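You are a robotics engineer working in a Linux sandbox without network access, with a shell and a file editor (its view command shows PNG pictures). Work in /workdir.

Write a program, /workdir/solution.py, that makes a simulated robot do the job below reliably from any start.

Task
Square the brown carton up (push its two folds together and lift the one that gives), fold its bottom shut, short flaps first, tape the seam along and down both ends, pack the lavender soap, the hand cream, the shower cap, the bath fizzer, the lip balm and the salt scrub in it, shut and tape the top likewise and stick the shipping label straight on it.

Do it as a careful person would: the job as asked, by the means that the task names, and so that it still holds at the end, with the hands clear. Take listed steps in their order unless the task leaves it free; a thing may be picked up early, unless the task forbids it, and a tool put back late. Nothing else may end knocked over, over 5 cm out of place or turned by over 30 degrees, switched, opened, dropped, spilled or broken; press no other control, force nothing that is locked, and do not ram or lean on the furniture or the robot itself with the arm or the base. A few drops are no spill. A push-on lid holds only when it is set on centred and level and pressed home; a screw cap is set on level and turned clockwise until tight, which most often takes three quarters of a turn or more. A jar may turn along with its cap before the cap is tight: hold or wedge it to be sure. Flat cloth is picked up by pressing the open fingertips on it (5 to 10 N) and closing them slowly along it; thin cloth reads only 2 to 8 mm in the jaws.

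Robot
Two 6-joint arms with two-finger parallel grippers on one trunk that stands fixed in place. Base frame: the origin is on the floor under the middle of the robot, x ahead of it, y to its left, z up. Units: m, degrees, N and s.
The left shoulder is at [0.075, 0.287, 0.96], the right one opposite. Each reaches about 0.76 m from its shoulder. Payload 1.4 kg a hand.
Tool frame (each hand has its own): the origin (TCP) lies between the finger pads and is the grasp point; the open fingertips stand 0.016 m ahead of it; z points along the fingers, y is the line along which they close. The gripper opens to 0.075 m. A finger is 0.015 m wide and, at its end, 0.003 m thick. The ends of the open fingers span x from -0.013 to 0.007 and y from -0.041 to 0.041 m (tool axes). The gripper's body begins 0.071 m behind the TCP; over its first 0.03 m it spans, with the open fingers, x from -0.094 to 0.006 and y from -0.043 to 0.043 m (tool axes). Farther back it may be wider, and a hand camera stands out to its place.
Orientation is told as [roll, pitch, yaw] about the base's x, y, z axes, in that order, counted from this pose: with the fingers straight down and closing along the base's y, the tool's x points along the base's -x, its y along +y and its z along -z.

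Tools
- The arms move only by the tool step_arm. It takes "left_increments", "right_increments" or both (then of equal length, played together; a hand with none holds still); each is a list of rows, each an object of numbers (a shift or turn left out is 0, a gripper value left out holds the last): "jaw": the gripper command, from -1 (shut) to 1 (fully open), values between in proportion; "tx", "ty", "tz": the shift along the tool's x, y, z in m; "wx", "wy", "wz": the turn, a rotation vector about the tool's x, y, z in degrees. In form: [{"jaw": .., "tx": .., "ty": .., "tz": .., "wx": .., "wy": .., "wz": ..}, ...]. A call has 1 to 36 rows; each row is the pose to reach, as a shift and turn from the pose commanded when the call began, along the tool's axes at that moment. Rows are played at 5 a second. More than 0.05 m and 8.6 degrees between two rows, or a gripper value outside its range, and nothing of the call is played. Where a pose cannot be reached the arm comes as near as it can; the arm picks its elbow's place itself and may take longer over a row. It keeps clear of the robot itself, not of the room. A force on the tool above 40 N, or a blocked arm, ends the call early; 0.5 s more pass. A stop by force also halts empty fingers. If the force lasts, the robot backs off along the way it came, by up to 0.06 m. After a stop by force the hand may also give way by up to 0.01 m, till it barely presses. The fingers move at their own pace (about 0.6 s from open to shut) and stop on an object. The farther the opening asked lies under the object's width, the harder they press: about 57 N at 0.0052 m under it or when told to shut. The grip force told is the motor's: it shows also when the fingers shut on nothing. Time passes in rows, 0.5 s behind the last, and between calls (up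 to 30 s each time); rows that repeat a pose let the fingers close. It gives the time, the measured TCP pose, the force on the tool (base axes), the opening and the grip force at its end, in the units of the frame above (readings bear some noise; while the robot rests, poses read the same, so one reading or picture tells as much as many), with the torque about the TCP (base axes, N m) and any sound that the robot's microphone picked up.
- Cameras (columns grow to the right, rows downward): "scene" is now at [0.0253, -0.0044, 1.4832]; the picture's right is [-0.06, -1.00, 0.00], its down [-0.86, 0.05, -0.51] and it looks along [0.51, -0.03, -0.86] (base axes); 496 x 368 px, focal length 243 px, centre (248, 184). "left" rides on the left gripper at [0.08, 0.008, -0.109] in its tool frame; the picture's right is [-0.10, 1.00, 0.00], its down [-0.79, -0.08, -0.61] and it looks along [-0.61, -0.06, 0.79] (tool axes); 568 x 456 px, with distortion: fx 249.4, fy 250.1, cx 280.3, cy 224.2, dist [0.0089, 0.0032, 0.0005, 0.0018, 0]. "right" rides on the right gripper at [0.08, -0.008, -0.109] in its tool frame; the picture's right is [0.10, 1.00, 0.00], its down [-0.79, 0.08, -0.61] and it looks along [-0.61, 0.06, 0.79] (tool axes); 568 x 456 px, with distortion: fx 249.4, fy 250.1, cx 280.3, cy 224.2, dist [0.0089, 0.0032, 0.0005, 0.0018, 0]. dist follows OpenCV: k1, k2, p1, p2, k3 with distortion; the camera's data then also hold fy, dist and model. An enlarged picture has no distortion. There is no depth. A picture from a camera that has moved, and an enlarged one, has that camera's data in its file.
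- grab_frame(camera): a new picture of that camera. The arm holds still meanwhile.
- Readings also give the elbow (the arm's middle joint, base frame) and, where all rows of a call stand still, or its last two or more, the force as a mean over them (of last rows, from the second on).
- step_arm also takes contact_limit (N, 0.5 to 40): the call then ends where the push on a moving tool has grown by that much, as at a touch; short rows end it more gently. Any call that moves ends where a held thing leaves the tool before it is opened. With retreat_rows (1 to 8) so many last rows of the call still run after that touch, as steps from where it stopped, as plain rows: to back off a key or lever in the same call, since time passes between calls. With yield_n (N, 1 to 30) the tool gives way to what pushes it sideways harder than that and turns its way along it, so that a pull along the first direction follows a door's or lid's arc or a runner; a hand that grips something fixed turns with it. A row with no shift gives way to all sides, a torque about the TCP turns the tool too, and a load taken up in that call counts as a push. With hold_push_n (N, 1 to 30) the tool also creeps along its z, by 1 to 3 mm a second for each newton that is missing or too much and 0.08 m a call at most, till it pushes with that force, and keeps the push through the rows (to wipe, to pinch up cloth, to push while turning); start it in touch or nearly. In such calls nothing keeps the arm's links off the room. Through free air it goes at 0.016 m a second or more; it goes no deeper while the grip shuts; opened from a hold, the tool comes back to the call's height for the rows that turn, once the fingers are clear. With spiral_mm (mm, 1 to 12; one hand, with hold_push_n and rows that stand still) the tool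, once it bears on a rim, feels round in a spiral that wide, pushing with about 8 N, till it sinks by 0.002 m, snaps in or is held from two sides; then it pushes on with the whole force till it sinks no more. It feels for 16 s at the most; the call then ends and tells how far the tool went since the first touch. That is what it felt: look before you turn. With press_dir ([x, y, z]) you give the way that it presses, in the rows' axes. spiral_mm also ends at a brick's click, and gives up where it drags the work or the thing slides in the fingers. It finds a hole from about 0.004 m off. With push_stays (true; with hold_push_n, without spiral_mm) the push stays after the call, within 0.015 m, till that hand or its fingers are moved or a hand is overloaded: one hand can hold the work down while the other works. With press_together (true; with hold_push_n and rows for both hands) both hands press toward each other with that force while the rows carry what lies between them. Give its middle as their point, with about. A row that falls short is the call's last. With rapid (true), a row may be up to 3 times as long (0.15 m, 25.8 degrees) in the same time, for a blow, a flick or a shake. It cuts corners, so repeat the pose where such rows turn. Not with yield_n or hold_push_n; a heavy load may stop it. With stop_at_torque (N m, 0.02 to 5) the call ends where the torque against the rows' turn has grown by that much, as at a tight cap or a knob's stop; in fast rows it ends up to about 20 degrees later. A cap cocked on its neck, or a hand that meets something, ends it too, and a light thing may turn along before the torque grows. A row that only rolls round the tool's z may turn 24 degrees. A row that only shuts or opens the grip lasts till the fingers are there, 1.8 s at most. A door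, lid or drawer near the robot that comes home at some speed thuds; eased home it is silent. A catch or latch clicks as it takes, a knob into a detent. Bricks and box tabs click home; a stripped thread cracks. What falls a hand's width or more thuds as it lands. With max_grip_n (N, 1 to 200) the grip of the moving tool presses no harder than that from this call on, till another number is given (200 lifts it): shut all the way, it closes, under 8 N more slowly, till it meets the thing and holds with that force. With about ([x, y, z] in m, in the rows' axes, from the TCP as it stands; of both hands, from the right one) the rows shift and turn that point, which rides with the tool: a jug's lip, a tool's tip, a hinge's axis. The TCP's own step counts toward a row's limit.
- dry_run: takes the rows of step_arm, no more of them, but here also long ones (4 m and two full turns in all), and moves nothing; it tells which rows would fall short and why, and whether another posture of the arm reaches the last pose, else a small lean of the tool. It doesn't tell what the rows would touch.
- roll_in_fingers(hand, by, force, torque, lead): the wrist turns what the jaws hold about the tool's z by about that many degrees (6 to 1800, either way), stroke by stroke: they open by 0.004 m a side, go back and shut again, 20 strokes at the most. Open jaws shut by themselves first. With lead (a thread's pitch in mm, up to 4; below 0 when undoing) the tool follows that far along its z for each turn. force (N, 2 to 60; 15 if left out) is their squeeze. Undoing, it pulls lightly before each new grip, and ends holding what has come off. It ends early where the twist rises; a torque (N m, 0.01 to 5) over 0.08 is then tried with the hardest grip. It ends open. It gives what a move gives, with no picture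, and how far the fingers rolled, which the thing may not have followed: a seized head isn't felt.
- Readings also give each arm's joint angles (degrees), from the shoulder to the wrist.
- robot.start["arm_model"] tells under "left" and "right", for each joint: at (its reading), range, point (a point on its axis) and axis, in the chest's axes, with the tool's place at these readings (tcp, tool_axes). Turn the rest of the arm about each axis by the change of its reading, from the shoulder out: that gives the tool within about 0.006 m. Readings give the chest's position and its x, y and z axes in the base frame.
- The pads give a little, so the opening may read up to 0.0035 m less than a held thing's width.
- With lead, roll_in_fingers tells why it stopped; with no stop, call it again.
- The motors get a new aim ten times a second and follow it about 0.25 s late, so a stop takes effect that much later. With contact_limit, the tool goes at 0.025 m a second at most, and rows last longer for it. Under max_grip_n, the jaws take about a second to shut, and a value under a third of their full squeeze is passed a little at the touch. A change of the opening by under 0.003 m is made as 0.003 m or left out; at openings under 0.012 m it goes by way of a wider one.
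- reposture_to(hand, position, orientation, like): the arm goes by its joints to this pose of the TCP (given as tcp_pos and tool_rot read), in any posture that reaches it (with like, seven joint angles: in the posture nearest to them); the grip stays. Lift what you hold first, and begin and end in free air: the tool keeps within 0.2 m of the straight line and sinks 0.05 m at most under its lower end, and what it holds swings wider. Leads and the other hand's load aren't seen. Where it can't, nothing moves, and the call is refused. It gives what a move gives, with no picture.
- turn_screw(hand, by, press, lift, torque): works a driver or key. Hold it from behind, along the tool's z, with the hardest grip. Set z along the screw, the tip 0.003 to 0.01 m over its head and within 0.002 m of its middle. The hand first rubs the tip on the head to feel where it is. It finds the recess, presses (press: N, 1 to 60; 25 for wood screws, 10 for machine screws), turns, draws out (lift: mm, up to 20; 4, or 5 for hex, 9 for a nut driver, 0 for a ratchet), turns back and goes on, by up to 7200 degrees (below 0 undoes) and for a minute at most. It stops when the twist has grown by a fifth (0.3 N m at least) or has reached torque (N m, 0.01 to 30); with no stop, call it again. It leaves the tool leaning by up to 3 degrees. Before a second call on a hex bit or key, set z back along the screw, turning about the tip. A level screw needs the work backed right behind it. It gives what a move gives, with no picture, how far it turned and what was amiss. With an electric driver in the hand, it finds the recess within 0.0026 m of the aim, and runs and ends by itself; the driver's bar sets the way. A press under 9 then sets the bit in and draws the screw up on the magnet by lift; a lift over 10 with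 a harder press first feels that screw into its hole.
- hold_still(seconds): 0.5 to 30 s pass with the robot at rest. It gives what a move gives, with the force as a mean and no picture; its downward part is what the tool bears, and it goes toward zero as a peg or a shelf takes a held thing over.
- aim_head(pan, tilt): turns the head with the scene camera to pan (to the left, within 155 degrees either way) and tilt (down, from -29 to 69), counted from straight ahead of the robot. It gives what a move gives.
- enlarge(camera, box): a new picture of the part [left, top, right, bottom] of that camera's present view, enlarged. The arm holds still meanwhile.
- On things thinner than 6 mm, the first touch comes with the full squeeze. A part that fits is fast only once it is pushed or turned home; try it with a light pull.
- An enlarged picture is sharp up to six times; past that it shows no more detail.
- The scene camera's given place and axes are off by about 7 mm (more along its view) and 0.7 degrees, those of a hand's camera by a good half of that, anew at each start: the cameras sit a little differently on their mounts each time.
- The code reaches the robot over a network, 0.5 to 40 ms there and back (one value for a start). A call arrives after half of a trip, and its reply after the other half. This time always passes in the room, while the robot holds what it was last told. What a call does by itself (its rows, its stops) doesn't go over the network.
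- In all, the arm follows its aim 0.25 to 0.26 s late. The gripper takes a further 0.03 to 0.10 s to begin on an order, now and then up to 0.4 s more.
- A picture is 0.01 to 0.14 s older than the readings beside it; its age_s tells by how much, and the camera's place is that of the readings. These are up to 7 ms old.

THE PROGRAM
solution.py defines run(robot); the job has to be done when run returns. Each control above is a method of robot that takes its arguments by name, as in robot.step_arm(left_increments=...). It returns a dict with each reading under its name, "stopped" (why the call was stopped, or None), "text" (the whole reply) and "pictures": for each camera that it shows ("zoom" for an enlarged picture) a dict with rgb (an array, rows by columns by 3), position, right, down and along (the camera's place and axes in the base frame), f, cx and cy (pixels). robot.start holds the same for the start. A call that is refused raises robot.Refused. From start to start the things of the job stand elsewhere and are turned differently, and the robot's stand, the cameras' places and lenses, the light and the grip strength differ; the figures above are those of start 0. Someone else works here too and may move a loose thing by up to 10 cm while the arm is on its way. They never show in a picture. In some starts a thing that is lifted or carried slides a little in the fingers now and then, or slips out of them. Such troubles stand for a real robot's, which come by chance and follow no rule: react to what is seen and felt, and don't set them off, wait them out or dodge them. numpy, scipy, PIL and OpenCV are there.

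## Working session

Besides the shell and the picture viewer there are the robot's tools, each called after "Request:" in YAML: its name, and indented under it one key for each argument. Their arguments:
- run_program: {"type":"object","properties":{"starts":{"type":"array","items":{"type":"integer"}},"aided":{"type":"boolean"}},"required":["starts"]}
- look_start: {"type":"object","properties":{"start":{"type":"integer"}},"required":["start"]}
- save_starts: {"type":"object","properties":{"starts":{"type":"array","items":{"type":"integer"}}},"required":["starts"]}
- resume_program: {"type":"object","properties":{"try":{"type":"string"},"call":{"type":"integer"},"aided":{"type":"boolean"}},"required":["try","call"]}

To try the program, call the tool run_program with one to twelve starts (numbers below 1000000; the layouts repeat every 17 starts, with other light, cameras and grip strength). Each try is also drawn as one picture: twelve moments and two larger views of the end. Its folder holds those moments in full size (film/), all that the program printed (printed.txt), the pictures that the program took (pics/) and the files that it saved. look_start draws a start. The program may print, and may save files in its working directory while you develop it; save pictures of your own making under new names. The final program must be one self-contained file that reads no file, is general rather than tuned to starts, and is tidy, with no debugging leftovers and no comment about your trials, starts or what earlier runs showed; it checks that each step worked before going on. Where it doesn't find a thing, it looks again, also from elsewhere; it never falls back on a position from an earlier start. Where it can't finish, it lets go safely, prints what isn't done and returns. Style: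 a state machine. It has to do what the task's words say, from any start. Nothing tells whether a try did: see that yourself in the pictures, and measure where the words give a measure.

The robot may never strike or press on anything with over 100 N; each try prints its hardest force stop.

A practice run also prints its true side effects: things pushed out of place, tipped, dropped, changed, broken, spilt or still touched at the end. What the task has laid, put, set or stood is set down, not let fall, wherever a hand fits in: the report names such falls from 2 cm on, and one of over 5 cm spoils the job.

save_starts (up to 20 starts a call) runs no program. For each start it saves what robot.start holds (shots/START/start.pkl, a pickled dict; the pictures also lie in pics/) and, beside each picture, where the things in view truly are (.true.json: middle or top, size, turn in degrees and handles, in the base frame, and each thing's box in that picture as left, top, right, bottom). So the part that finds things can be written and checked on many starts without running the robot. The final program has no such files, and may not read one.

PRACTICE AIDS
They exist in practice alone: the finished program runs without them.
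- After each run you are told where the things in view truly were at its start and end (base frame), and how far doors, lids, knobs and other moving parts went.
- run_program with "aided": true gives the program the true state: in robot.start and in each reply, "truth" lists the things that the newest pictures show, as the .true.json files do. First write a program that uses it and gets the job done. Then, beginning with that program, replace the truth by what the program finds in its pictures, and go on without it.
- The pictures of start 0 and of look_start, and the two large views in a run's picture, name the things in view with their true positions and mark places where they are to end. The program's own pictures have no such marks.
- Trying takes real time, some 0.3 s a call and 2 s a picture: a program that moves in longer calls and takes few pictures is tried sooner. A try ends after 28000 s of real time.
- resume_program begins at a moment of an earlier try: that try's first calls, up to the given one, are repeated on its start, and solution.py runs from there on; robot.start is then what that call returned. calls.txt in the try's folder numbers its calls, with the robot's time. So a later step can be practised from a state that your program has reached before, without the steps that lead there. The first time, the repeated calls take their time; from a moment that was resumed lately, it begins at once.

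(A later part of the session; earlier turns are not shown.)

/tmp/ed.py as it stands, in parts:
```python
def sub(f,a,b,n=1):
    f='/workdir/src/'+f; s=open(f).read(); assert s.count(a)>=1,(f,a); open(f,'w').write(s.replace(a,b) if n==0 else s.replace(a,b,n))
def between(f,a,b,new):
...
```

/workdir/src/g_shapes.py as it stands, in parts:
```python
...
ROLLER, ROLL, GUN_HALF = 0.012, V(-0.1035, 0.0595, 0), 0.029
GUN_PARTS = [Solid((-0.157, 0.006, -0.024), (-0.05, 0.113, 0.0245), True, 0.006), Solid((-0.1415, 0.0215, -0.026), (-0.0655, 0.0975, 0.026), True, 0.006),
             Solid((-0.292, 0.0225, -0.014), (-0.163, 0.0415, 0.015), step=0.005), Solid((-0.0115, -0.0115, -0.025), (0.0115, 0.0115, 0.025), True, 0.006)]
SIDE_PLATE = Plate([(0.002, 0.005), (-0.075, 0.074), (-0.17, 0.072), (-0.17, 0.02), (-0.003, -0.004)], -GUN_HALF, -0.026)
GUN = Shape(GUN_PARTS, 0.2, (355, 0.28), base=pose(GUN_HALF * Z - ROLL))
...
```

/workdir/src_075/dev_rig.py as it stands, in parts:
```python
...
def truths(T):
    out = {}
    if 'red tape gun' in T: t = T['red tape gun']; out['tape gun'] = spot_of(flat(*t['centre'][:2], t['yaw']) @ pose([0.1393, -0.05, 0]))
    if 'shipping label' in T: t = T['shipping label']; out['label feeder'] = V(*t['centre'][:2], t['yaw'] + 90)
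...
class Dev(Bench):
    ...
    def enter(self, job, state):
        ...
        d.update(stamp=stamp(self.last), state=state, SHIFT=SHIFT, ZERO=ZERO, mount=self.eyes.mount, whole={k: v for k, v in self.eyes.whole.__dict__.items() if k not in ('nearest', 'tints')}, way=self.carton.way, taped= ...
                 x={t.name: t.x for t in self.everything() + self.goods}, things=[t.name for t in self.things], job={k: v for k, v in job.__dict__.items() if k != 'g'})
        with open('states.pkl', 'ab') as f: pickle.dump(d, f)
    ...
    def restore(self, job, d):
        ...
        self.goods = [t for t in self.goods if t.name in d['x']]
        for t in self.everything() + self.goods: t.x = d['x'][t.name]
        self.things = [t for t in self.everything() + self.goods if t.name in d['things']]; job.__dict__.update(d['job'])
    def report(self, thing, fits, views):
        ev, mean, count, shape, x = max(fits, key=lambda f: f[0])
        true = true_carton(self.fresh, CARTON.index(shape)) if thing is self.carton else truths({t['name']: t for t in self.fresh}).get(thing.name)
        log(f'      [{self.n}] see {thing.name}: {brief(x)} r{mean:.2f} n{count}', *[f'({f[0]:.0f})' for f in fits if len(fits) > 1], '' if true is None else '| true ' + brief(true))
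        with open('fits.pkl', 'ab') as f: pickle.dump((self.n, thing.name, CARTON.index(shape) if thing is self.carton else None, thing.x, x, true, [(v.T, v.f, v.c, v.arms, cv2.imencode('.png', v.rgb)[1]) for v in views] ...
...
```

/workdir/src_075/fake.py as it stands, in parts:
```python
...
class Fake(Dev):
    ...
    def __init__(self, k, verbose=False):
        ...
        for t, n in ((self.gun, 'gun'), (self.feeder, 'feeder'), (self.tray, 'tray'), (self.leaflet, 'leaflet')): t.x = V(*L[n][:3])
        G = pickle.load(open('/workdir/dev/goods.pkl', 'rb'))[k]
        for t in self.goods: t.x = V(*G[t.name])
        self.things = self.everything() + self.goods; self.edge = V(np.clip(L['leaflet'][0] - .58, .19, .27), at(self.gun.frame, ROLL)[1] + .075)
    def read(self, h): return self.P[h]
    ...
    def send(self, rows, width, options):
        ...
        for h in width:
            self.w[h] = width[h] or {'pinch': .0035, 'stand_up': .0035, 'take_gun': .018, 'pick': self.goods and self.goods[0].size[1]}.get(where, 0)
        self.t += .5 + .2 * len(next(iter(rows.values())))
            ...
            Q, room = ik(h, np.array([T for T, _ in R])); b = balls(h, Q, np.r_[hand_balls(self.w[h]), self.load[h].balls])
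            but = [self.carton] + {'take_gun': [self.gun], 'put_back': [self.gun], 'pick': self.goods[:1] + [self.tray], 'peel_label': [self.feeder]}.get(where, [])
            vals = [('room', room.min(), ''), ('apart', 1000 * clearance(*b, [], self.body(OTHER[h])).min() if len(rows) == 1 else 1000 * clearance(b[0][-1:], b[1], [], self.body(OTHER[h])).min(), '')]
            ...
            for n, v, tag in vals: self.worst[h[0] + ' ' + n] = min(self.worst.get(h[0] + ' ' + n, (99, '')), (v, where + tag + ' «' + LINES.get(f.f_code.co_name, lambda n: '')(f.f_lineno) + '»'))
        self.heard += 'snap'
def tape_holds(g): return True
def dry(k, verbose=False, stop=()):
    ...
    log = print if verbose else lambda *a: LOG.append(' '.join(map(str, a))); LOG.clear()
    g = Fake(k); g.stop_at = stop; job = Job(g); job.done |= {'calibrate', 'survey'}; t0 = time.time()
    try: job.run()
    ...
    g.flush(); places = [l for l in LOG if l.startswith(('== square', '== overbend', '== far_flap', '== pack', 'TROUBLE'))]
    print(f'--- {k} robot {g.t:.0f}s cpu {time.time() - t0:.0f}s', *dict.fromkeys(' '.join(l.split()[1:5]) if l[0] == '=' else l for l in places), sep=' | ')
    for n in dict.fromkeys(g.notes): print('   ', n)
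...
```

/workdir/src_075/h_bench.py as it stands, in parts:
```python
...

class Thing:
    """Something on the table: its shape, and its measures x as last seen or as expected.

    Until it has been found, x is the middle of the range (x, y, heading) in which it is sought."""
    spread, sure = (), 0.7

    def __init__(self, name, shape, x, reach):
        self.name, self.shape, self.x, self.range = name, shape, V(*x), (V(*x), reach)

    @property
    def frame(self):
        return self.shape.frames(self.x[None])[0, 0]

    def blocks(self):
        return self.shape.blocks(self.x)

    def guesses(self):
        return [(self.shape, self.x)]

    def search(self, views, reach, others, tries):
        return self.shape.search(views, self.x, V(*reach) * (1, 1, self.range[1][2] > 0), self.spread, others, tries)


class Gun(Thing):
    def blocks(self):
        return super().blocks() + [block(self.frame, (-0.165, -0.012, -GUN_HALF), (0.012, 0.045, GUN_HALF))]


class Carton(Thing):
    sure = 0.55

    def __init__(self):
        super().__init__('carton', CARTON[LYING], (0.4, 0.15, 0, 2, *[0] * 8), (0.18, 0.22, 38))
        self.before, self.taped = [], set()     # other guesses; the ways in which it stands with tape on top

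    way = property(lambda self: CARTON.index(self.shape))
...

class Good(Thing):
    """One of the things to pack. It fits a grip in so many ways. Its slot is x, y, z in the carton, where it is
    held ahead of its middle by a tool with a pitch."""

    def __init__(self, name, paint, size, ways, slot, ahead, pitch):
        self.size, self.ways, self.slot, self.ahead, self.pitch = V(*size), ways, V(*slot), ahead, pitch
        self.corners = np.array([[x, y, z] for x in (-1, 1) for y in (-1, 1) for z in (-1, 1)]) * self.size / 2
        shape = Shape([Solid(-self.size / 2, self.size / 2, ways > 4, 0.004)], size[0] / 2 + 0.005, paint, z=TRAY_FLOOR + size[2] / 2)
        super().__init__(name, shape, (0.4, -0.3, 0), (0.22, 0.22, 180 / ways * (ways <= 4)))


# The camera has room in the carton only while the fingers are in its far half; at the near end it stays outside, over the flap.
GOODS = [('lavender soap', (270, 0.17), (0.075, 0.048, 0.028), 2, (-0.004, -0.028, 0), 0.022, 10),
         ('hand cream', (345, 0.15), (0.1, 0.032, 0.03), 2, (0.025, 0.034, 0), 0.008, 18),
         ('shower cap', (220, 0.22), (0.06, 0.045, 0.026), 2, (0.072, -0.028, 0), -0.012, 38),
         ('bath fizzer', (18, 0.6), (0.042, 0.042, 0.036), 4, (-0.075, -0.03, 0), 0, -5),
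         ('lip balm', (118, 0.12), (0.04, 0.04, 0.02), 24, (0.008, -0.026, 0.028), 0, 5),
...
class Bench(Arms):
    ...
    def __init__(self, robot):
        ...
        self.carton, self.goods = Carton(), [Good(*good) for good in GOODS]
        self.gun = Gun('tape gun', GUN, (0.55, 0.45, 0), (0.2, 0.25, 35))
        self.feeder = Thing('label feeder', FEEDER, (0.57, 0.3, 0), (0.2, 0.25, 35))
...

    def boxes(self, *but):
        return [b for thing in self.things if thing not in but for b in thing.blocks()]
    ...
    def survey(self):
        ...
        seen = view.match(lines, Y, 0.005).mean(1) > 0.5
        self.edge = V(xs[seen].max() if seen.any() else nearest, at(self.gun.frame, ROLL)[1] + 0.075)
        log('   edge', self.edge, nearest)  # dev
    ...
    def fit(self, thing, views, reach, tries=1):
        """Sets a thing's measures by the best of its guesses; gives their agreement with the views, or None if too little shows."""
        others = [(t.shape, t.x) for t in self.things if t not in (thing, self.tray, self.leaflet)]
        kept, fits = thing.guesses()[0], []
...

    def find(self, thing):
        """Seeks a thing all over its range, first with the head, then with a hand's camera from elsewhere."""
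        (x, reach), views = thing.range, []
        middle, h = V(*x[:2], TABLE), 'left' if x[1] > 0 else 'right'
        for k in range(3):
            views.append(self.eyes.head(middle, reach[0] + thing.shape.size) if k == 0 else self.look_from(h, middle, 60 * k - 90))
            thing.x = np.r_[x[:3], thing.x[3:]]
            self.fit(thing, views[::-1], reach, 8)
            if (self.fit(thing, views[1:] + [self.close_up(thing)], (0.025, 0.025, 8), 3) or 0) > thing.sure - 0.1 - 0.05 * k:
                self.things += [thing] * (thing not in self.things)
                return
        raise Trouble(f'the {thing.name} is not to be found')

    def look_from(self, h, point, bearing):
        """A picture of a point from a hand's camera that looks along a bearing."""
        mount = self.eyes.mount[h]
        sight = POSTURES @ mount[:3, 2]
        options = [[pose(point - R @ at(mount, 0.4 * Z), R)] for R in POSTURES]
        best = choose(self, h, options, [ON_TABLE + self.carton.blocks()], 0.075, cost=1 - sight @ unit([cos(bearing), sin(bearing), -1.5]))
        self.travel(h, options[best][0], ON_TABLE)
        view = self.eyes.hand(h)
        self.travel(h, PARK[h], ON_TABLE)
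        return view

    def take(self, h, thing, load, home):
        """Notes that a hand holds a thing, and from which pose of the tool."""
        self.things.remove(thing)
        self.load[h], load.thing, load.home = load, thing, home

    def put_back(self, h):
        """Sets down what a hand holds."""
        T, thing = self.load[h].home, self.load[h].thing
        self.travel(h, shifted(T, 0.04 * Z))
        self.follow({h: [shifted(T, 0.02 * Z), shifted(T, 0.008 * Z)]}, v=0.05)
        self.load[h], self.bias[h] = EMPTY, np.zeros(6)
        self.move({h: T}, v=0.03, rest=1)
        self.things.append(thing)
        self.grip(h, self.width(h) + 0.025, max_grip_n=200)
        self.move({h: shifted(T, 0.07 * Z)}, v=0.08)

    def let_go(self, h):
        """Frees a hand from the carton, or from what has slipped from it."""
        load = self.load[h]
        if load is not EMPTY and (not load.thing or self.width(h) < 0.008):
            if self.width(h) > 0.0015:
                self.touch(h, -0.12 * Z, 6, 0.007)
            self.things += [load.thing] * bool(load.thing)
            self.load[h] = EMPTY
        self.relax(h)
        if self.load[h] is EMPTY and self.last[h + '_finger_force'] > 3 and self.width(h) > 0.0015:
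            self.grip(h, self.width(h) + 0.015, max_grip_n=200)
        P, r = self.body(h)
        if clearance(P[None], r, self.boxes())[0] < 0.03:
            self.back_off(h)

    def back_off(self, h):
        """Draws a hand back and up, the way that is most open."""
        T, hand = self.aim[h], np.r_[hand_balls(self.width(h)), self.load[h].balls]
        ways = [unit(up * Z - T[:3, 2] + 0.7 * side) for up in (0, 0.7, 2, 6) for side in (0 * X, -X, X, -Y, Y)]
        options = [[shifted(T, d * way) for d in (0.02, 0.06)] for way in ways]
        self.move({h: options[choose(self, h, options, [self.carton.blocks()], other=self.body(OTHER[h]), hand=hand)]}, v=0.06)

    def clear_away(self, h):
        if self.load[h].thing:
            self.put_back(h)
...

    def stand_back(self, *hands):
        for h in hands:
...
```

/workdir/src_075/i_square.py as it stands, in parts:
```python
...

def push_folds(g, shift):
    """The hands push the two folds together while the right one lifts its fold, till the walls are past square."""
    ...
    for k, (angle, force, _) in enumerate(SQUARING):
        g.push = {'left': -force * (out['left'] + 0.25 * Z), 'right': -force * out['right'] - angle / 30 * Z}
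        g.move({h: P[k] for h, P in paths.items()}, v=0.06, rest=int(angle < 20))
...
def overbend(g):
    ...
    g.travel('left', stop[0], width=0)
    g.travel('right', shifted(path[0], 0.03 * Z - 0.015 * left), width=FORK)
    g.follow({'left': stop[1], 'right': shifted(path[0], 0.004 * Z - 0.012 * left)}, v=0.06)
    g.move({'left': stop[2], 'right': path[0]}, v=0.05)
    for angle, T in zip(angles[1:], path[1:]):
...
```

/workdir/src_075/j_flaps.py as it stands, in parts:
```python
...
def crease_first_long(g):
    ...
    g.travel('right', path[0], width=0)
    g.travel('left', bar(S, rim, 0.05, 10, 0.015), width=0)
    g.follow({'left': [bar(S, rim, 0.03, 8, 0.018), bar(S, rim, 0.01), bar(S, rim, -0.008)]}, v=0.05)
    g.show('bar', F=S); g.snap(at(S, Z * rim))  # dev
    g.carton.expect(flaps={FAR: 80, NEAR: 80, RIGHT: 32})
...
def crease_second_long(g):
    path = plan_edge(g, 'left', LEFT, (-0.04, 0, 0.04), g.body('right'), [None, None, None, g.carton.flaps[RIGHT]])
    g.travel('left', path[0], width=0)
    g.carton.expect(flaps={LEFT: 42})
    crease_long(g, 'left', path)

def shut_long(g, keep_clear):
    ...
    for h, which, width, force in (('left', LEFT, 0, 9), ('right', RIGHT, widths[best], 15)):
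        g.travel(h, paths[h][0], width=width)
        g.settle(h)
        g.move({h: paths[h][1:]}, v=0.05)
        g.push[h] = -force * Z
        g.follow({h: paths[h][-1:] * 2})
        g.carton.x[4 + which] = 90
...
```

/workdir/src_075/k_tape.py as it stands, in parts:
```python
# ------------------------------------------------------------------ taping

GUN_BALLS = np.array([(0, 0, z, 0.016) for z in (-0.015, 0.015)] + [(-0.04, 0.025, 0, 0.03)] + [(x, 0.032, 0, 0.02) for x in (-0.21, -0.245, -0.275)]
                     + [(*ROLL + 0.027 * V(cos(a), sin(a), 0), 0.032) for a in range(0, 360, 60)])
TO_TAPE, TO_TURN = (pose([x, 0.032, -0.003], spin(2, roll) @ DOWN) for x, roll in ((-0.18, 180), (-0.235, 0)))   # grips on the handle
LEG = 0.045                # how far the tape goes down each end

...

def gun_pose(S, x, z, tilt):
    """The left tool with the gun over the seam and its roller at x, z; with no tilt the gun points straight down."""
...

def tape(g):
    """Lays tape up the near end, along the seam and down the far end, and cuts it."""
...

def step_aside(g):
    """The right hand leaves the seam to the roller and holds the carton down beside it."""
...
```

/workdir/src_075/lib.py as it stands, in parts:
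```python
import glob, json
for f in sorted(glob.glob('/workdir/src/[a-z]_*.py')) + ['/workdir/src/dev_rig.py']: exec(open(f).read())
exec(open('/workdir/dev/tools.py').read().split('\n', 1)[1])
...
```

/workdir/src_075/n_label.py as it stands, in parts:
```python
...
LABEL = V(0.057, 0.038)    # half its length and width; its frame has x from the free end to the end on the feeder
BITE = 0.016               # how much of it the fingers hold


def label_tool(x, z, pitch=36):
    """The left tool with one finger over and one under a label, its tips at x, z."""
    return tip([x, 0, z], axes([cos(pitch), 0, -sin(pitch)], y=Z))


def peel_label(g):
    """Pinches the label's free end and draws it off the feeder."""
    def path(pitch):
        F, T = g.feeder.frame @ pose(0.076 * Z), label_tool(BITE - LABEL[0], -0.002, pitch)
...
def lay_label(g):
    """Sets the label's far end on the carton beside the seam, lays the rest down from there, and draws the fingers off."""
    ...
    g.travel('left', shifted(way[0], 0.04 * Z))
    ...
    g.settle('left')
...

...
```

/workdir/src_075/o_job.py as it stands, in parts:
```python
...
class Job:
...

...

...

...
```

```bash
cd /workdir/src; cat > /tmp/e2.py <<'E'
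exec(open('/tmp/ed.py').read())
sub('g_shapes.py',"(-0.17, 0.072), (-0.17, 0.02), (-0.003, -0.004)","(-0.178, 0.072), (-0.178, 0.017), (-0.003, -0.002)")
f='h_bench.py'
between(f,'class Thing:','class Carton','''class Thing:
    """Something on the table: its shape, its measures x as last seen or as expected, and other guesses at the two.

    While it is lost, it is sought in a range: a middle and a reach, each of x, y and heading."""
    spread, sure, lost = (), 0.7, True

    def __init__(self, name, shapes, x, reach):
        self.name, self.shapes, self.shape, self.x, self.range, self.before = name, shapes, shapes[0], V(*x), (V(*x), reach), []

    @property
    def frame(self):
        return self.shape.frames(self.x[None])[0, 0]

    def blocks(self):
        return self.shape.blocks(self.x)

    def guesses(self):
        return [(self.shape, self.x)] + self.before

    def search(self, views, reach, others, tries):
        return self.shape.search(views, self.x, V(*reach) * (1, 1, self.range[1][2] > 0), self.spread, others, tries)

    def fall(self, point):
        """Notes that it has fallen from a point, and may lie on any side."""
        self.x, self.lost = np.r_[point[:2], self.x[2:]], True
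        self.range, self.before = (self.x.copy(), (0.16, 0.16, 180)), [(shape, self.x) for shape in self.shapes if shape is not self.shape]


class Gun(Thing):
    def blocks(self):
        return super().blocks() + [block(self.frame, (-0.165, -0.012, -GUN_HALF), (0.012, 0.045, GUN_HALF))]


''')
sub(f,'''        super().__init__('carton', CARTON[LYING], (0.4, 0.15, 0, 2, *[0] * 8), (0.18, 0.22, 38))
        self.before, self.taped = [], set()     # other guesses; the ways in which it stands with tape on top
''','''        super().__init__('carton', CARTON, (0.4, 0.15, 0, 2, *[0] * 8), (0.18, 0.22, 38))
        self.taped = set()      # the ways in which it stands with tape on top
''')
sub(f,'''    def guesses(self):
        return [(self.shape, self.x)] + self.before

    def search(self, views, reach, others, tries):
        """The walls''','''    def search(self, views, reach, others, tries):
        """The walls''')
between(f,'class Good(Thing):','# The camera has room','''class Good(Thing):
    """One of the things to pack; it lies flat, or on its side after a fall. Lying flat it fits a grip in so many ways.

    Its slot is x, y, z in the carton, where it is held ahead of its middle by a tool with a pitch."""

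    def __init__(self, name, paint, size, ways, slot, ahead, pitch):
        self.lies, self.slot, self.ahead, self.pitch = [(V(*size), ways), (V(*size)[[0, 2, 1]], 2)], V(*slot), ahead, pitch
        shapes = [Shape([Solid(-s / 2, s / 2, n > 4, 0.004)], s[0] / 2 + 0.005, paint, base=pose(Z * (TRAY_FLOOR + s[2] / 2))) for s, n in self.lies]
        super().__init__(name, shapes, (0.4, -0.3, 0), (0.22, 0.22, 180 / ways * (ways <= 4)))

    size = property(lambda self: self.lies[self.shapes.index(self.shape)][0])
    ways = property(lambda self: self.lies[self.shapes.index(self.shape)][1])
    corners = property(lambda self: np.array([[x, y, z] for x in (-1, 1) for y in (-1, 1) for z in (-1, 1)]) * self.size / 2)


''')
between(f,"        self.gun = Gun(","    def boxes",'''        self.gun = Gun('tape gun', [GUN, GUN_OVER], (0.45, 0.5, 0), (0.2, 0.25, 35))
        self.feeder = Thing('label feeder', [FEEDER], (0.57, 0.3, 0), (0.2, 0.25, 35))
        self.tray = Thing('tray', [TRAY], (0.43, -0.3, 0), (0.18, 0.18, 90))
        self.leaflet = Thing('leaflet', [LEAFLET], (0.76, 0.05, 0), (0.18, 0.2, 20))

''')
sub(f,"at(self.gun.frame, ROLL)[1] + 0.075","self.gun.x[1] + 0.075")
sub(f,"if t not in (thing, self.tray, self.leaflet)]","if t not in (thing, self.tray, self.leaflet) and not t.lost]")
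between(f,"    def find(self","    def take(self",'''    def find(self, thing):
        """Seeks a thing all over its range, first with the head, then with a hand's camera from elsewhere."""
        (x, reach), views, guesses = thing.range, [], thing.guesses()
        middle, h = V(*x[:2], TABLE), 'left' if x[1] > -0.1 else 'right'
        for k, bearing in enumerate((None, heading(middle - SHOULDER[h]), -90 * SIDE[h])):
            views.append(self.look_from(h, middle, V(cos(bearing), sin(bearing), -2)) if k else self.eyes.head(middle, reach[0] + thing.shape.size))
            if k:
                self.travel(h, PARK[h], ON_TABLE)
            (thing.shape, thing.x), *thing.before = [(shape, np.r_[x[:3], y[3:]]) for shape, y in guesses]
            self.fit(thing, views[::-1], reach, 8)
            thing.before = []
            if (self.fit(thing, views[1:] + [self.close_up(thing)], (0.025, 0.025, 8), 3) or 0) > thing.sure - 0.1 - 0.05 * k:
                self.things += [thing] * (thing not in self.things)
                thing.lost = False
                return
        (thing.shape, thing.x), *thing.before = guesses
        raise Trouble(f'the {thing.name} is not to be found')

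    def look_from(self, h, point, sight, distance=0.36):
        """A picture of a point from a hand's camera that looks at it, over the fingers, as nearly along the sight as it can."""
        spot = at(self.eyes.mount[h], distance * V(0, -sin(18), cos(18)))
        options = [[pose(point - R @ spot, R)] for R in POSTURES]
        cost = 2 - 2 * POSTURES @ unit(spot - self.eyes.mount[h][:3, 3]) @ unit(sight)
        best = choose(self, h, options, [ON_TABLE + self.carton.blocks()], other=self.body(OTHER[h]), cost=cost, hand=hand_balls(self.width(h)))
        self.travel(h, options[best][0], ON_TABLE)
        return self.eyes.hand(h)

''')
between(f,"    def take(self","    def back_off",'''    def take(self, h, thing, load, home):
        """Notes that a hand holds a thing, and with which pose of the tool it can be set down."""
        self.things = [other for other in self.things if other is not thing]
        self.load[h], load.thing, load.width, load.home = load, thing, self.width(h), home

    def lose(self, h):
        thing, point = self.load[h].thing, at(self.tcp(h), self.load[h].middle)
        super().lose(h)
        if thing in self.goods and np.all(np.abs(at(inv(self.carton.frame), point)[:2]) < HALF):
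            self.goods.remove(thing)
        elif thing:
            thing.fall(point)
            self.things.append(thing)

    def put_back(self, h):
        """Sets down what a hand holds."""
        T, thing = self.load[h].home, self.load[h].thing
        self.travel(h, shifted(T, 0.06 * Z))
        self.follow({h: [shifted(T, up * Z) for up in (0.022, 0.008)]}, v=0.05)
        self.load[h], self.bias[h] = EMPTY, np.zeros(6)
        self.move({h: T}, v=0.03, rest=1)
        self.things.append(thing)
        self.grip(h, self.width(h) + 0.025)
        self.move({h: shifted(T, 0.07 * Z)}, v=0.08)

    def let_go(self, h):
        """Frees a hand: it sets down what it holds, opens and backs off."""
        if self.load[h] is not EMPTY and not self.load[h].thing:
            self.touch(h, -0.12 * Z, 6, 0.007)
            self.load[h] = EMPTY
        self.relax(h)
        if self.load[h] is EMPTY and self.last[h + '_finger_force'] > 3 and self.width(h) > 0.0015:
            self.grip(h, self.width(h) + 0.015)
        P, r = self.body(h)
        if clearance(P[None], r, self.boxes())[0] < 0.03:
            self.back_off(h)
        if self.load[h].thing:
            self.put_back(h)

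''')
between(f,"    def clear_away","    def stand_back",'''    def park(self, h):
        self.travel(h, PARK[h])

    def review(self):
        """Looks at everything anew."""
        for thing in sorted(self.things, key=lambda thing: thing.lost):
            if not thing.lost:
                with suppress(Trouble):
                    self.look(thing)
                    continue
            self.find(thing)

''')
sub('o_job.py',"((g.relax, *HANDS), (g.let_go, 'right'), (g.let_go, 'left'), (g.clear_away, 'right'), (g.clear_away, 'left'), (g.review,))","((g.let_go, 'left'), (g.let_go, 'right'), (g.park, 'right'), (g.park, 'left'), (g.review,))")
E
python3 /tmp/e2.py
```

```text
(no output)
```

```bash
cd /workdir/runs; ls -d 06*; for r in 062* 063* 064* 065* 066* 067*; do echo "== $r"; grep -E "heard" $r/log.txt | cut -c1-60 | tr '\n' ' ' | sed 's/  */ /g' | cut -c1-420; echo; done; sed -n 1,45p 065_start11/log.txt | cut -c1-110
```

```text
060_start11
061_start11
062_start11
063_start11
064_start11
065_start11
066_start11
067_start11
068_start11
069_start11
== 062_start11
 call 618 | heard: rip call 621 | heard: snap, rip call 626 | heard: rip call 627 | heard: rip call 634 | heard: rip call 635 | heard: rip call 636 | heard: rip call 637 | heard: rip call 638 | heard: rip call 639 | heard: rip call 647 | heard: snap, rip call 651 | heard: snap 

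== 063_start11
 call 623 | heard: rip call 628 | heard: snap, rip call 632 | heard: rip 

== 064_start11

== 065_start11

== 066_start11
 call 240 | heard: rip call 244 | heard: snap 

== 067_start11
 call 618 | heard: rip call 624 | heard: rip call 626 | heard: rip call 634 | heard: rip call 635 | heard: rip call 636 | heard: rip call 637 | heard: rip call 638 | heard: rip call 639 | heard: rip call 647 | heard: rip call 649 | heard: snap, rip call 650 | heard: snap 

[239]  l [-132  -27  106] e[-7 -2  1] 2d F[6 0 1] w22
[240]  l [-133  -25  106] e[-7  0  1] 1d F[3 2 0] w22
[241]  l [-133  -28  123] e[ 0 -3  3] 1d F[3 0 2] w22
[242]  l [-133  -26  134] e[ 0 -1 -1] 1d F[5 0 3] w22
   call 243 | left hand out of reach, approached as far as the arm can: row 2 (row 2: the arm would meet the o
TROUBLE an arm is in the way of the other
[243]  l [304 -74 883] e[0 0 0] 0d F[4 1 4] w22
```

```bash
cd /workdir/src; cat > /tmp/e3.py <<'E'
exec(open('/tmp/ed.py').read())
f='k_tape.py'
s=open('/workdir/src/'+f).read()
i=s.index('def gun_pose')
open('/workdir/src/k_gun.py','w').write('''# ------------------------------------------------------------ the tape gun

GUN_BALLS = np.array([(0, 0, z, 0.016) for z in (-0.015, 0.015)] + [(-0.04, 0.025, 0, 0.03)] + [(x, 0.032, 0, 0.02) for x in (-0.21, -0.245, -0.275)]
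                     + [(*ROLL + 0.027 * V(cos(a), sin(a), 0), 0.032) for a in range(0, 360, 60)])


def handle_grip(x, roll, lean=0, over=False):
    """A tool round the handle, in the gun's frame; it comes from the open side, or from the plate's if that is up."""
    side = spin(0, 180 * over)
    return pose(V(x, 0.032, 0) - 0.003 * side[:, 2], side @ spin(1, lean) @ spin(2, roll) @ DOWN)


TO_TAPE, TO_TURN = handle_grip(-0.18, 180), handle_grip(-0.235, 0)
BY_END = [pose([-0.274, 0.032, 0], axes(X, y=y)) for y in (Z, -Z)]


def gun_load(grasp):
    T = inv(grasp)
    return Load(np.c_[at(T, GUN_BALLS[:, :3]), GUN_BALLS[:, 3]], 0.42, at(T, [-0.11, 0.045, 0]), T[:3, 3])


def gun_place(g, home):
    """Where near its home the gun can lie for both grips: the wrist does not turn far enough for the taping grip where it is kept."""
    near, hand = np.r_[home[:2], -55], hand_balls(0.05)
    tools = [('left', [pose(GUN_HALF * Z - ROLL) @ grasp], hand) for grasp in (TO_TAPE, TO_TURN)]
    body = GUN.points(V(0, 0, 0)[None])[0][0, ::6] - TABLE * Z

    def cost(rows):
        return crowding(g, g.gun, flat(*rows.T), body[body[:, 0] > -0.06], tools, 0.04) + (((rows - near) / (0.3, 0.2, 80)) ** 2).sum(1)

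    return cheapest(cost, near, (0.04, 0.03, 10))[0]


def gun_lies_at(g, x):
    return x is not None and g.gun.shape is GUN and np.all(gap(flat(*g.gun.x), flat(*x)) < (0.035, 10))


def grip_gun(g, h, grasp, home):
    g.settle(h)
    g.grip(h, 0, rows=5)
    g.show('gun', [h])  # dev
    if not 0.012 < g.width(h) < 0.034:
        raise Trouble('the tape gun is not between the fingers')
    g.take(h, g.gun, gun_load(grasp), home)


def take_gun(g, grasp):
    g.travel('left', shifted(g.gun.frame @ grasp, 0.07 * Z), width=0.05)
    g.confirm(g.gun, 'left', 0.02)
    T = g.gun.frame @ grasp
    g.follow({'left': [shifted(T, 0.035 * Z), T]}, v=0.06)
    grip_gun(g, 'left', grasp, T)
    if grasp is TO_TAPE: gun_slip(g)  # dev
    g.move({'left': shifted(T, 0.04 * Z)}, v=0.06)


def gun_slip(g):
    """How the gun has slid and turned between the fingers from the taping grip, in the tool's frame, by the hand's camera."""
    view, T, pad = g.eyes.hand('left'), g.tcp('left'), pose(R=np.column_stack([Z, X, Y]))

    def slips(x):
        return pad @ flat(*x.T, 0) @ inv(pad)

    shape = Shape(GUN_PARTS, 0.2, frames=lambda x: np.repeat((T @ slips(x) @ inv(TO_TAPE))[:, None], len(GUN_PARTS), 1))
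    x = shape.search([view], np.zeros(3), (0.013, 0.013, 30))
    log('   slip', mm(x[:2]), x[2].round(1), 'rate', V(*shape.rate([view], x)[1:]).round(2), 'roller', mm(at(slips(x) @ inv(TO_TAPE), 0 * X) - inv(TO_TAPE)[:3, 3]))  # dev
    with open('slips.pkl', 'ab') as f: pickle.dump((g.n, T, x, (view.T, view.f, view.c, view.arms, cv2.imencode('.png', view.rgb)[1])), f)  # dev
    return slips(x)


def gun_grips(g, shape, x, shared):
    """The left hand's grips for a gun that lies at x, and their merits; a shared one leaves the handle's end to the right hand."""
    F, hand = shape.frames(x[None])[0, 0], hand_balls(0.05)
    keys = [(along, roll, lean) for along in (-0.235, -0.21, -0.19) for roll in (0, 180) for lean in range(-30, 46, 15)]
    grips, cost = [handle_grip(*key, shape is GUN_OVER) for key in keys], V(*[abs(along + 0.235) * 4 + abs(lean) / 100 for along, _, lean in keys])
    body = [b for b, solid in zip(shape.blocks(x), shape.solids) if solid is not HANDLE]
    right = (np.concatenate([at(F @ T, hand[:, :3]) for T in BY_END]), np.tile(hand[:, 3] - 0.01, 2)) if shared else None
    return grips, merits(g, 'left', [[shifted(F @ T, up * Z) for up in (0, 0.07)] for T in grips], [body], 0.05, right, cost, but=g.gun)


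def hand_over(g, giver, held, grasps, goal=None):
    """One hand holds the gun up, nose down, and the other takes it with the best of the grasps, to set it down at the goal."""
    taker, hand, back = OTHER[giver], hand_balls(0.05), pose(-0.07 * Z)
    R = POSTURES[::5] @ np.column_stack([Z, X, Y])
    F = np.concatenate([pose(V(x, y, z) - R @ V(-0.22, 0.032, 0), R) for x in (0.3, 0.38) for y in (0, 0.1, 0.2) for z in (1.05, 1.15)])
    F, G = np.repeat(F, len(grasps), 0), np.tile(grasps, (len(F), 1, 1))
    ok = np.argsort(-np.min([ik(giver, F @ held)[1], ik(giver, F @ held @ back)[1], ik(taker, F @ G)[1], ik(taker, F @ G @ back)[1]], 0))[:150]
    F, G = F[ok], G[ok]
    apart = V(*[clearance(*balls(taker, ik(taker, A @ B)[0], hand), [], swept(giver, [A @ held], hand))[0] for A, B in zip(F, G)])
    free = merits(g, giver, (F @ held)[:, None], hand=np.r_[hand, g.load[giver].balls], but=g.gun)
    best = (np.minimum(free, merits(g, taker, (F @ G)[:, None], hand=hand, but=g.gun)) + 20 * np.minimum(apart, 0.03) - 0.5 * F[:, 2, 0]).argmax()
    F, G = F[best], G[best]
    log('   hand over', giver, mm(F[:3, 3]), F[:3, 0].round(2), F[:3, 2].round(2), 'room', ik(giver, F @ held)[1].round(), ik(taker, F @ G)[1].round(), 'apart', mm(apart[best]), free[best].round(2))  # dev
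    g.travel(giver, F @ held)
    g.settle(giver, near=0.003)
    T = g.tcp(giver) @ inv(held) @ G
    g.travel(taker, T @ back, width=0.056)
    g.follow({taker: [blend(T @ back, T, 0.5), T]}, v=0.05)
    g.snap(T[:3, 3], 2)  # dev
    grip_gun(g, taker, G, None if goal is None else goal @ G)
    g.load[giver] = EMPTY
    g.forget(giver)
    g.move({h: g.aim[h] for h in HANDS}, rest=3, width={giver: 0.056})
    g.move({giver: g.aim[giver] @ back}, v=0.06)
    g.snap(T[:3, 3], 2)  # dev
    g.stand_back(giver)
    return G


def move_gun(g, x):
    """Lays the gun on its side plate at x. Where no one grip serves for that, it goes through the right hand."""
    goal, ends = GUN.frames(x[None])[0, 0], ((g.gun.shape, g.gun.x), (GUN, x))
    (grips, here), (_, there) = (gun_grips(g, *end, False) for end in ends)
    log('   move gun', brief(g.gun.x), '->', brief(x), np.minimum(here, there).argmax(), np.minimum(here, there).max().round(2))  # dev
    if g.gun.shape is GUN and np.minimum(here, there).max() > 0.1:
        grasp = grips[np.minimum(here, there).argmax()]
        take_gun(g, grasp)
        g.load['left'].home = goal @ grasp
    else:
        first, last = (grips[merit.argmax()] for grips, merit in (gun_grips(g, *end, True) for end in ends))
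        log('   grips', [(m.argmax(), m.max().round(2)) for _, m in (gun_grips(g, *end, True) for end in ends)])  # dev
        g.stand_back('right')
        take_gun(g, first)
        hand_over(g, 'right', hand_over(g, 'left', first, BY_END), [last], goal)
    g.gun.shape, g.gun.x = GUN, x
    g.put_back('left')
    g.look(g.gun, 'left')
    if not gun_lies_at(g, x):
        raise Trouble('the tape gun does not lie where it should')


''')
open('/workdir/src/'+f,'w').write('''# ------------------------------------------------------------------ taping

LEG = 0.045                # how far the tape goes down each end


'''+s[i:])
sub('g_shapes.py','''GUN_PARTS = [Solid((-0.157, 0.006, -0.024), (-0.05, 0.113, 0.0245), True, 0.006), Solid((-0.1415, 0.0215, -0.026), (-0.0655, 0.0975, 0.026), True, 0.006),
             Solid((-0.292, 0.0225, -0.014), (-0.163, 0.0415, 0.015), step=0.005), Solid((-0.0115, -0.0115, -0.025), (0.0115, 0.0115, 0.025), True, 0.006)]''',
'''HANDLE = Solid((-0.292, 0.0225, -0.014), (-0.163, 0.0415, 0.015), step=0.005)
GUN_PARTS = [Solid((-0.157, 0.006, -0.024), (-0.05, 0.113, 0.0245), True, 0.006), Solid((-0.1415, 0.0215, -0.026), (-0.0655, 0.0975, 0.026), True, 0.006),
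             HANDLE, Solid((-0.0115, -0.0115, -0.025), (0.0115, 0.0115, 0.025), True, 0.006)]''')
between(f,'def tape(g):','def step_aside','''def bring_gun(g, S, x, z):
    """Takes the gun to a place off the carton's near end. If it turns in the fingers on the way, it is laid down and taken anew."""
    options = [[shifted(gun_pose(S, x, z + up, 0), y * S[:3, 1])] for y in (0.05, 0.035, 0.02, 0) for up in (0.02, 0.05)]
    for _ in range(3):
        take_gun(g, TO_TAPE)
        load = g.load['left']
        g.travel('left', options[choose(g, 'left', options, hand=np.r_[hand_balls(0.02), load.balls], cost=np.linspace(0, 0.5, 8))][0])
        slip = gun_slip(g)
        if np.linalg.norm(at(slip, load.point) - load.point) < 0.014:
            return
        load.home = load.home @ inv(slip)
        g.put_back('left')
    raise Trouble('the tape gun does not stay put in the fingers')


def tape(g, leg):
    """Lays tape up the near end, along the seam and down the far end, and cuts it."""
    rim, gun = g.carton.rim, Roller(g)
    end, top, low = HALF[0] + CARD + ROLLER, rim + CARD + ROLLER, rim + CARD - leg
    bring_gun(g, gun.S, -end - 0.022, low)
    gun.hover((-end - 0.018, low, 0))
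    g.heard = ''
    gun.land((-end, low, 0), (-1, 0), 5.5)
    g.snap(at(gun.S, Z * rim))  # dev
    gun.roll([(-end, z, 0) for z in ((low + rim) / 2 - 0.008, rim - 0.018)], (-1, 0), 5.5)
    gun.roll([(-end, rim - 0.006, 0)], (-1, 0), 3.5)
    gun.hover((-end + 0.003, top, 0), (-0.108, top + 0.002, 0), (-0.092, top, 0))
    gun.land((-0.09, top - 0.001, 0), (0, 1), 6)
    gun.roll([(-0.076, top, 0)], (0, 1), 7.5, 0)
    g.snap(at(gun.S, Z * rim))  # dev
    step_aside(g)
    gun.roll([(x, top, a) for x, a in ((-0.04, 8), (-0.01, 19), (0.02, 30), (0.05, 42), (0.075, 52), (0.098, 62))], (0, 1), 7.5)
    gun.roll([(0.106, top, 62)], (0, 1), 3.5)
    gun.hover((end + 0.002, top - 0.003, 62), (end + 0.004, rim - 0.016, 62))
    gun.land((end, rim - 0.016, 62), (1, 0), 6.5)
    low += 0.008
    gun.roll([(end, z, 62) for z in ((rim - 0.016 + low) / 2, low, low)], (1, 0), 6.5)
    g.snap(at(gun.S, Z * rim))  # dev
    torn, g.heard = 'snap' in g.heard, ''
    for out, tilt, force in ((0.001, 50, 6.5), (0.003, 42, 7), (0.005, 38, 8), (0.007, 34, 9), (0.011, 27, 9)):
        if 'snap' not in g.heard:
            gun.roll([(end + out, low, tilt)], (1, 0), force, 0)
    gun.hover((end + 0.035, low, 30), (end + 0.04, rim + 0.05, 35))
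    if 'snap' not in g.heard:
        gun.hover((end, rim + 0.09, 15))
    log('   torn', torn)  # dev


def tape_holds(g):
    """Whether a strip, redder than the card beside it, runs all along the seam and down both ends."""
    S, top, end = g.carton.frame, g.carton.rim + CARD, HALF[0] + CARD
    legs = [[(x, 0, top - down) for down in (0.009, 0.017, 0.025)] for x in (-end, end)]
    near = g.close_up(g.carton)
    far = g.look_from('left', at(S, legs[1][1]), S[:3, :3] @ V(-1, 0, -0.7), 0.2)
    for view, line in ((near, [(x, 0, top) for x in np.linspace(-0.095, 0.095, 12)]), (near, legs[0]), (far, legs[1])):
        strip, left, right = (view.colour(at(S, line + y * Y)) for y in (0, 0.052, -0.052))
        red, _, blue = (2 * strip / (left + right)).T
        log('   tape', (blue / red).round(2), red.round(2))  # dev
        if np.sum((blue > 0.75 * red) | (red < 0.6)) > 1:
            return False
    return True


''')
between(f,'def step_aside',None,'''def holding_pose(g, blocks=(), other=None, cost=0.0):
    """The right tool with its tips on the shut carton, beside the seam."""
    S, rim = g.carton.frame, g.carton.rim
    options = [[tip(at(S, [0.01, -0.058, rim + 0.008]), R)] for R in POSTURES]
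    return options[choose(g, 'right', options, [[block(S, (-0.115, -0.08, 0), (0.115, 0.08, rim)), *blocks]], other=other, cost=cost)][0]


def hold_down(g, T):
    g.follow({'right': shifted(T, 0.006 * Z)}, v=0.05)
    g.push['right'] = -20 * Z
    g.follow({'right': [T, T]}, v=0.04)


def lift_off(g, h, height=0.04):
    g.relax(h)
    g.move({h: shifted(g.aim[h], height * Z)}, v=0.07)


def step_aside(g):
    """The right hand leaves the seam to the roller and holds the carton down beside it."""
    lane = block(g.carton.frame, (-0.3, -GUN_HALF, g.carton.rim + 0.02), (0.4, 0.1, 0.6))
    T = holding_pose(g, [lane], cost=(3 - (POSTURES * g.aim['right'][:3, :3]).sum((1, 2))) / 2)
    lift_off(g, 'right', 0.025)
    g.move({'right': shifted(T, 0.025 * Z)}, v=0.1, width={'right': 0})
    hold_down(g, T)


''')
# ---- label
f='n_label.py'
sub(f,'''BITE = 0.016               # how much of it the fingers hold
''','''BITE = 0.016               # how much of it the fingers hold
ON_CARTON = pose([0, 0.034, RIM + CARD])


def find_label(g, F, reach):
    """The frame of the label where it lies level within a reach of the frame F, or None."""
    shape, view = Shape([Solid((*-LABEL, 0), (*LABEL, 0.001), step=0.004).above(0.0005)], 0.07), g.eyes.head(F[:3, 3], 0.12)
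    x = shape.search([view], np.r_[spot_of(F), F[2, 3] - TABLE], reach, [0.002], tries=6)
    log('   label', brief(np.r_[x[:3], 1000 * x[3]]), 'near', brief(spot_of(F)), V(*shape.rate([view], x)[1:]).round(2), truths({t['name']: t for t in g.fresh}).get('label feeder'))  # dev
    return shape.frames(x[None])[0, 0] if shape.rate([view], x)[1] > 0.6 else None
''')
sub(f,"g.carton.frame @ pose([0, 0.034, RIM + CARD]), 2 *","g.carton.frame @ ON_CARTON, 2 *")
sub(f,'''    g.travel('left', shifted(way[0], 0.04 * Z))
''','''    g.travel('left', shifted(way[0], 0.04 * Z))
    moved = g.confirm(g.carton, slack=0.015)
''')
between(f,'def rub_label',None,'''def rub_label(g, L):
    """While the right hand holds the carton, two fingertips of the left one wipe the label L down, from its far end."""
    P, paths = flat(*spot_of(L), TABLE + RIM + CARD), {}
    options = [[P @ tip([x, 0, 0], spin(2, way) @ leaning(0, pitch)) for x in (0.045, 0.015, -0.015, -0.05)] for way in (0, -20, -40) for pitch in (20, 30, 40)]
    for width in (0.016, 0.05):
        paths[width] = options[choose(g, 'left', options, width=width, cost=np.repeat([0, 0.1, 0.3], 3))]
    T = holding_pose(g, other=swept('left', paths[0.016] + paths[0.05], hand_balls(0.05)), cost=1 + POSTURES[:, 2, 2])
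    g.travel('right', shifted(T, 0.03 * Z), width=0)
    g.confirm(g.carton, slack=0.012)
    hold_down(g, T)
    for width, path in paths.items():
        g.travel('left', shifted(path[0], 0.025 * Z), width=width)
        g.follow({'left': shifted(path[0], 0.006 * Z)}, v=0.05)
        g.push['left'] = -7 * Z
        g.follow({'left': path[:1] + path}, v=0.04, most=4)
        g.show('rubbed', F=P)  # dev
        lift_off(g, 'left', 0.03)
    lift_off(g, 'right')


''')
E
python3 /tmp/e3.py; sed -n 1,12p k_tape.py
```

```text
# ------------------------------------------------------------------ taping

LEG = 0.045                # how far the tape goes down each end


def gun_pose(S, x, z, tilt):
    """The left tool with the gun over the seam and its roller at x, z; with no tilt the gun points straight down."""
    return S @ pose([x, 0, z], spin(1, tilt) @ np.column_stack([-Z, -X, Y])) @ TO_TAPE


def closing_place(g, rim):
    """Where the carton is best stood to be folded shut and taped."""
```

```bash
cd /workdir/src; grep -h "label l" ../runs/075_start*/log.txt | cut -c1-80; cat > /tmp/e4.py <<'E'
exec(open('/tmp/ed.py').read())
f='h_bench.py'
sub(f,'''    def find(self''','''    def still_there(self, thing):
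        """Like confirm, where the arms hide so much that the earlier measures are the better ones."""
        x = thing.x
        self.confirm(thing, slack=0.015)
        thing.x = x

    def find(self''')
between(f,"    def review(self","    def stand_back",'''    def review(self, thing):
        if not thing.lost:
            with suppress(Trouble):
                return self.look(thing)
        self.find(thing)

''')
sub(f,'''        if self.load[h] is not EMPTY and not self.load[h].thing:
            self.touch(h, -0.12 * Z, 6, 0.007)
            self.load[h] = EMPTY
''','''        if self.load[h] is not EMPTY and self.load[h].home is None:
            self.touch(h, -0.2 * Z, 6, 0.007)
            self.lose(h)
''')
sub('g_shapes.py','TRAY = ','BARE_FEEDER = Shape(FEEDER.solids[:1], 0.08)\nTRAY = ')
sub('n_label.py','''    moved = g.confirm(g.carton, slack=0.015)
''','''    g.still_there(g.carton)
''')
sub('n_label.py',"    g.confirm(g.carton, slack=0.012)\n    hold_down","    g.still_there(g.carton)\n    hold_down")
sub('i_square.py','''    g.travel('right', shifted(path[0], 0.03 * Z - 0.015 * left), width=FORK)
''','''    g.travel('right', shifted(path[0], 0.03 * Z - 0.015 * left), width=FORK)
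    g.still_there(g.carton)
''')
sub('i_square.py','def push_folds(g, shift):','def push_folds(g, shift, vigour):')
sub('i_square.py','''        g.push = {'left': -force * (out''','''        force *= vigour if angle < 20 else 1
        g.push = {'left': -force * (out''')
f='j_flaps.py'
sub(f,'''    g.travel('left', bar(S, rim, 0.05, 10, 0.015), width=0)
''','''    g.travel('left', bar(S, rim, 0.05, 10, 0.015), width=0)
    g.still_there(g.carton)
''')
sub(f,'''    g.travel('left', path[0], width=0)
    g.carton.expect(flaps={LEFT: 42})''','''    g.travel('left', path[0], width=0)
    g.still_there(g.carton)
    g.carton.expect(flaps={LEFT: 42})''')
sub(f,'''        g.travel(h, paths[h][0], width=width)
        g.settle(h)
''','''        g.travel(h, paths[h][0], width=width)
        if h == 'left':
            g.still_there(g.carton)
        g.settle(h)
''')
f='o_job.py'
sub(f,"""'pack': 'packing', 'label': 'sticking the label on', 'tidy': 'putting the tape gun back'}""","""'pack': 'packing', 'peel': 'peeling the label off its feeder', 'label': 'laying the label on', 'rub': 'rubbing it down',
             'tidy': 'putting the tape gun back'}""")
sub(f,"self.gun_home, self.slides = None, 0","self.gun_home, self.gun_spot, self.slides, self.legs = None, None, 0, {STANDING: LEG, UPRIGHT: LEG}")
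sub(f,"'ready_gun': self.gun_home is None,","'ready_gun': UPRIGHT not in carton.taped and not gun_lies_at(g, self.gun_spot),")
sub(f,"wanted |= {'label': 'label' not in done, 'tidy': 'tidy' not in done}","wanted |= {name: name not in done for name in ('peel', 'label', 'rub', 'tidy')}")
between(f,"    def recover","    def see_carton",'''    def attempt(self, step, subject):
        for _ in range(2):
            try:
                return step(subject)
            except (Trouble, self.g.robot.Refused) as trouble:
                print(f'Trouble while starting afresh: {trouble}')
                log('TROUBLE recover', step.__name__, trouble)  # dev

    def recover(self):
        """Lets go, takes the hands out of the way and looks at everything anew."""
        g = self.g
        for step, h in ((g.let_go, 'left'), (g.let_go, 'right'), (g.park, 'right'), (g.park, 'left')):
            self.attempt(step, h)
        for thing in sorted(g.things, key=lambda thing: thing.lost):
            self.attempt(g.review, thing)

''')
sub(f,'''        self.g.survey()
''','''        self.g.survey()
        self.gun_home = self.g.gun.x
''')
sub(f,"push_folds(g, best_shift(g)[0])","push_folds(g, best_shift(g)[0], min(1.4, 1 + 0.2 * self.failures['square']))")
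between(f,"    def ready_gun","    def folded",'''    def ready_gun(self):
        self.gun_spot = gun_place(self.g, self.gun_home)
        move_gun(self.g, self.gun_spot)

''')
between(f,"        take_gun(g, TO_TAPE)","        g.stand_back('right')",'''        tape(g, self.legs[carton.way])
        lift_off(g, 'right')
''')
sub(f,'''            carton.taped.remove(carton.way)
''','''            carton.taped.remove(carton.way)
            self.legs[carton.way] += 0.012
''')
between(f,"    def label(self)",None,'''    def peel(self):
        g = self.g
        peel_label(g)
        g.stand_back('left')
        if find_label(g, g.feeder.frame @ pose(0.076 * Z), (0.013, 0.013, 6)) is not None:
            raise Trouble('the label is still on its feeder')
        g.feeder.shape = BARE_FEEDER
        self.done.add('peel')

    def label(self):
        self.g.look(self.g.carton)
        lay_label(self.g)
        self.done.add('label')

    def see_label(self):
        L = find_label(self.g, self.see_carton().frame @ ON_CARTON, (0.04, 0.04, 20))
        if L is None:
            raise Trouble('the label is not seen on the carton')
        return L

    def rub(self):
        rub_label(self.g, self.see_label())
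        askew = gap(self.see_label(), self.g.carton.frame)[1]
        if askew > 5:
            print(f'Not done: the label is {askew:.0f} degrees askew.')
        self.done.add('rub')

    def tidy(self):
        move_gun(self.g, self.gun_home)
        for h in HANDS:
            self.g.park(h)
        self.done.add('tidy')
''')
f='dev_rig.py'
sub(f,"@ pose([0.1393, -0.05, 0]))","@ pose(V(0.1393, -0.05, 0) + ROLL))")
sub(f,"things=[t.name for t in self.things],","things=[t.name for t in self.things], lie={t.name: (t.shapes + [t.shape]).index(t.shape) for t in self.everything() + self.goods},")
sub(f,"        for t in self.everything() + self.goods: t.x = d['x'][t.name]\n","""        for t in self.everything() + self.goods:
            t.x = d['x'][t.name]; t.lost = t.name not in d['things']
            if 'lie' in d: t.shape = (t.shapes + [BARE_FEEDER])[d['lie'][t.name]]
""")
sub(f,"job.__dict__.update(d['job'])","""job.__dict__.update(d['job'])
        if 'lie' not in d:
            self.gun.x = spot_of(flat(*self.gun.x) @ pose(ROLL)); job.failures = dict.fromkeys(job.STEPS, 0)
            job.gun_spot = self.gun.x if job.gun_home is not None else None
            job.gun_home = self.gun.x if job.gun_home is None else spot_of(job.gun_home @ pose(ROLL))""")
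f='fake.py'
sub(f,"        G = pickle","        self.gun.x = spot_of(flat(*self.gun.x) @ pose(ROLL))\n        G = pickle")
sub(f,"at(self.gun.frame, ROLL)[1] + .075)","self.gun.x[1] + .075)\n        for t in self.things: t.lost = False\n        self.eyes.mount = {h: pose([.08, .008 * s, -.109], axes([-.61, -.06 * s, .79], x=V(-.1 * s, 1, 0))) for h, s in SIDE.items()}; self.eyes.hand = lambda h: log('   cam', mm(at(inv(self.carton.frame), (self.P[h] @ self.eyes.mount[h])[:3, 3])))")
sub(f,"def tape_holds(g): return True","""def tape_holds(g):
    S = g.carton.frame; g.look_from('left', at(S, (.1135, 0, g.carton.rim - .014)), S[:3, :3] @ V(-1, 0, -0.7), 0.2); return True
def gun_slip(g): return np.eye(4)
def find_label(g, F, reach): return F if reach[2] > 10 else None""")
sub(f,"'take_gun': .018,","'grip_gun': .018,")
sub(f,"{'take_gun': [self.gun],","{'take_gun': [self.gun], 'grip_gun': [self.gun],")
sub(f,"job.done |= {'calibrate', 'survey'};","job.done |= {'calibrate', 'survey'}; job.gun_home = g.gun.x;")
sub(f,"        self.heard += 'snap'","        self.heard += 'snap'\n        if self.load['left'].mass > .4 and 'left' in rows: self.high = max(getattr(self, 'high', 0), max(at(T, self.load['left'].middle)[2] for T, _ in rows['left']))")
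sub(f,"cpu {time.time() - t0:.0f}s'","cpu {time.time() - t0:.0f}s high {getattr(g, \"high\", 0):.2f}'")
E
python3 /tmp/e4.py; time python3 fake.py 11 v > /tmp/f11.txt; tail -12 /tmp/f11.txt | cut -c1-220; grep -E "cam|move gun|look_from|holding_pose|TROUBLE" /tmp/f11.txt
```

```text
   choose peel_label left 0 room 30 clear 18 apart 60
[796] label l [-33   1  86] e[ 8  1 12] 3d F[ 3  0 -7] w0
   choose rub_label left 0 room 35 clear 60 apart 60
   choose rub_label left 0 room 35 clear 60 apart 60
   choose peel_label left 0 room 27 clear 3 apart 60
[814] label l [-33   1  87] e[ 8  1 13] 3d F[ 1  0 -3] w0
   choose rub_label left 0 room 33 clear 60 apart 60
   choose rub_label left 0 room 33 clear 60 apart 60
   choose peel_label left 0 room 42 clear 36 apart 60
[910] label l [-33  -1  89] e[ 8 -1 15] 3d F[ 3  1 -6] w0
   choose rub_label left 1 room 30 clear 60 apart 60
   choose rub_label left 1 room 30 clear 60 apart 60
   cam [235  87 221]
== peel^ 407 15 33 90 90 90 90 90
   choose peel_label left 0 room 31 clear -0 apart 60
== label^ 407 15 33 90 90 90 90 90
== rub^ 407 15 33 90 90 90 90 90
   choose rub_label left 0 room 32 clear 60 apart 60
   choose rub_label left 0 room 32 clear 60 apart 60
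   choose holding_pose right 457 room 22 clear 24 apart 36
== tidy^ 407 15 33 90 90 90 90 90
   move gun 477 419 -55 -> 477 419 1 2 1.22
The job is done.
--- 11 robot 822s cpu 20s high 1.32
   move gun 477 419 1 -> 477 419 -55 2 1.22
   choose holding_pose right 1421 room 38 clear 18 apart 60
   choose look_from left 1735 room 17 clear 22 apart 60
   cam [192  68 333]
   choose holding_pose right 1421 room 41 clear 18 apart 60
   choose look_from left 664 room 15 clear 39 apart 60
   cam [235  87 221]
   choose holding_pose right 457 room 22 clear 24 apart 36
   move gun 477 419 -55 -> 477 419 1 2 1.22
real	0m21.156s
user	0m21.914s
sys	0m1.095s
```

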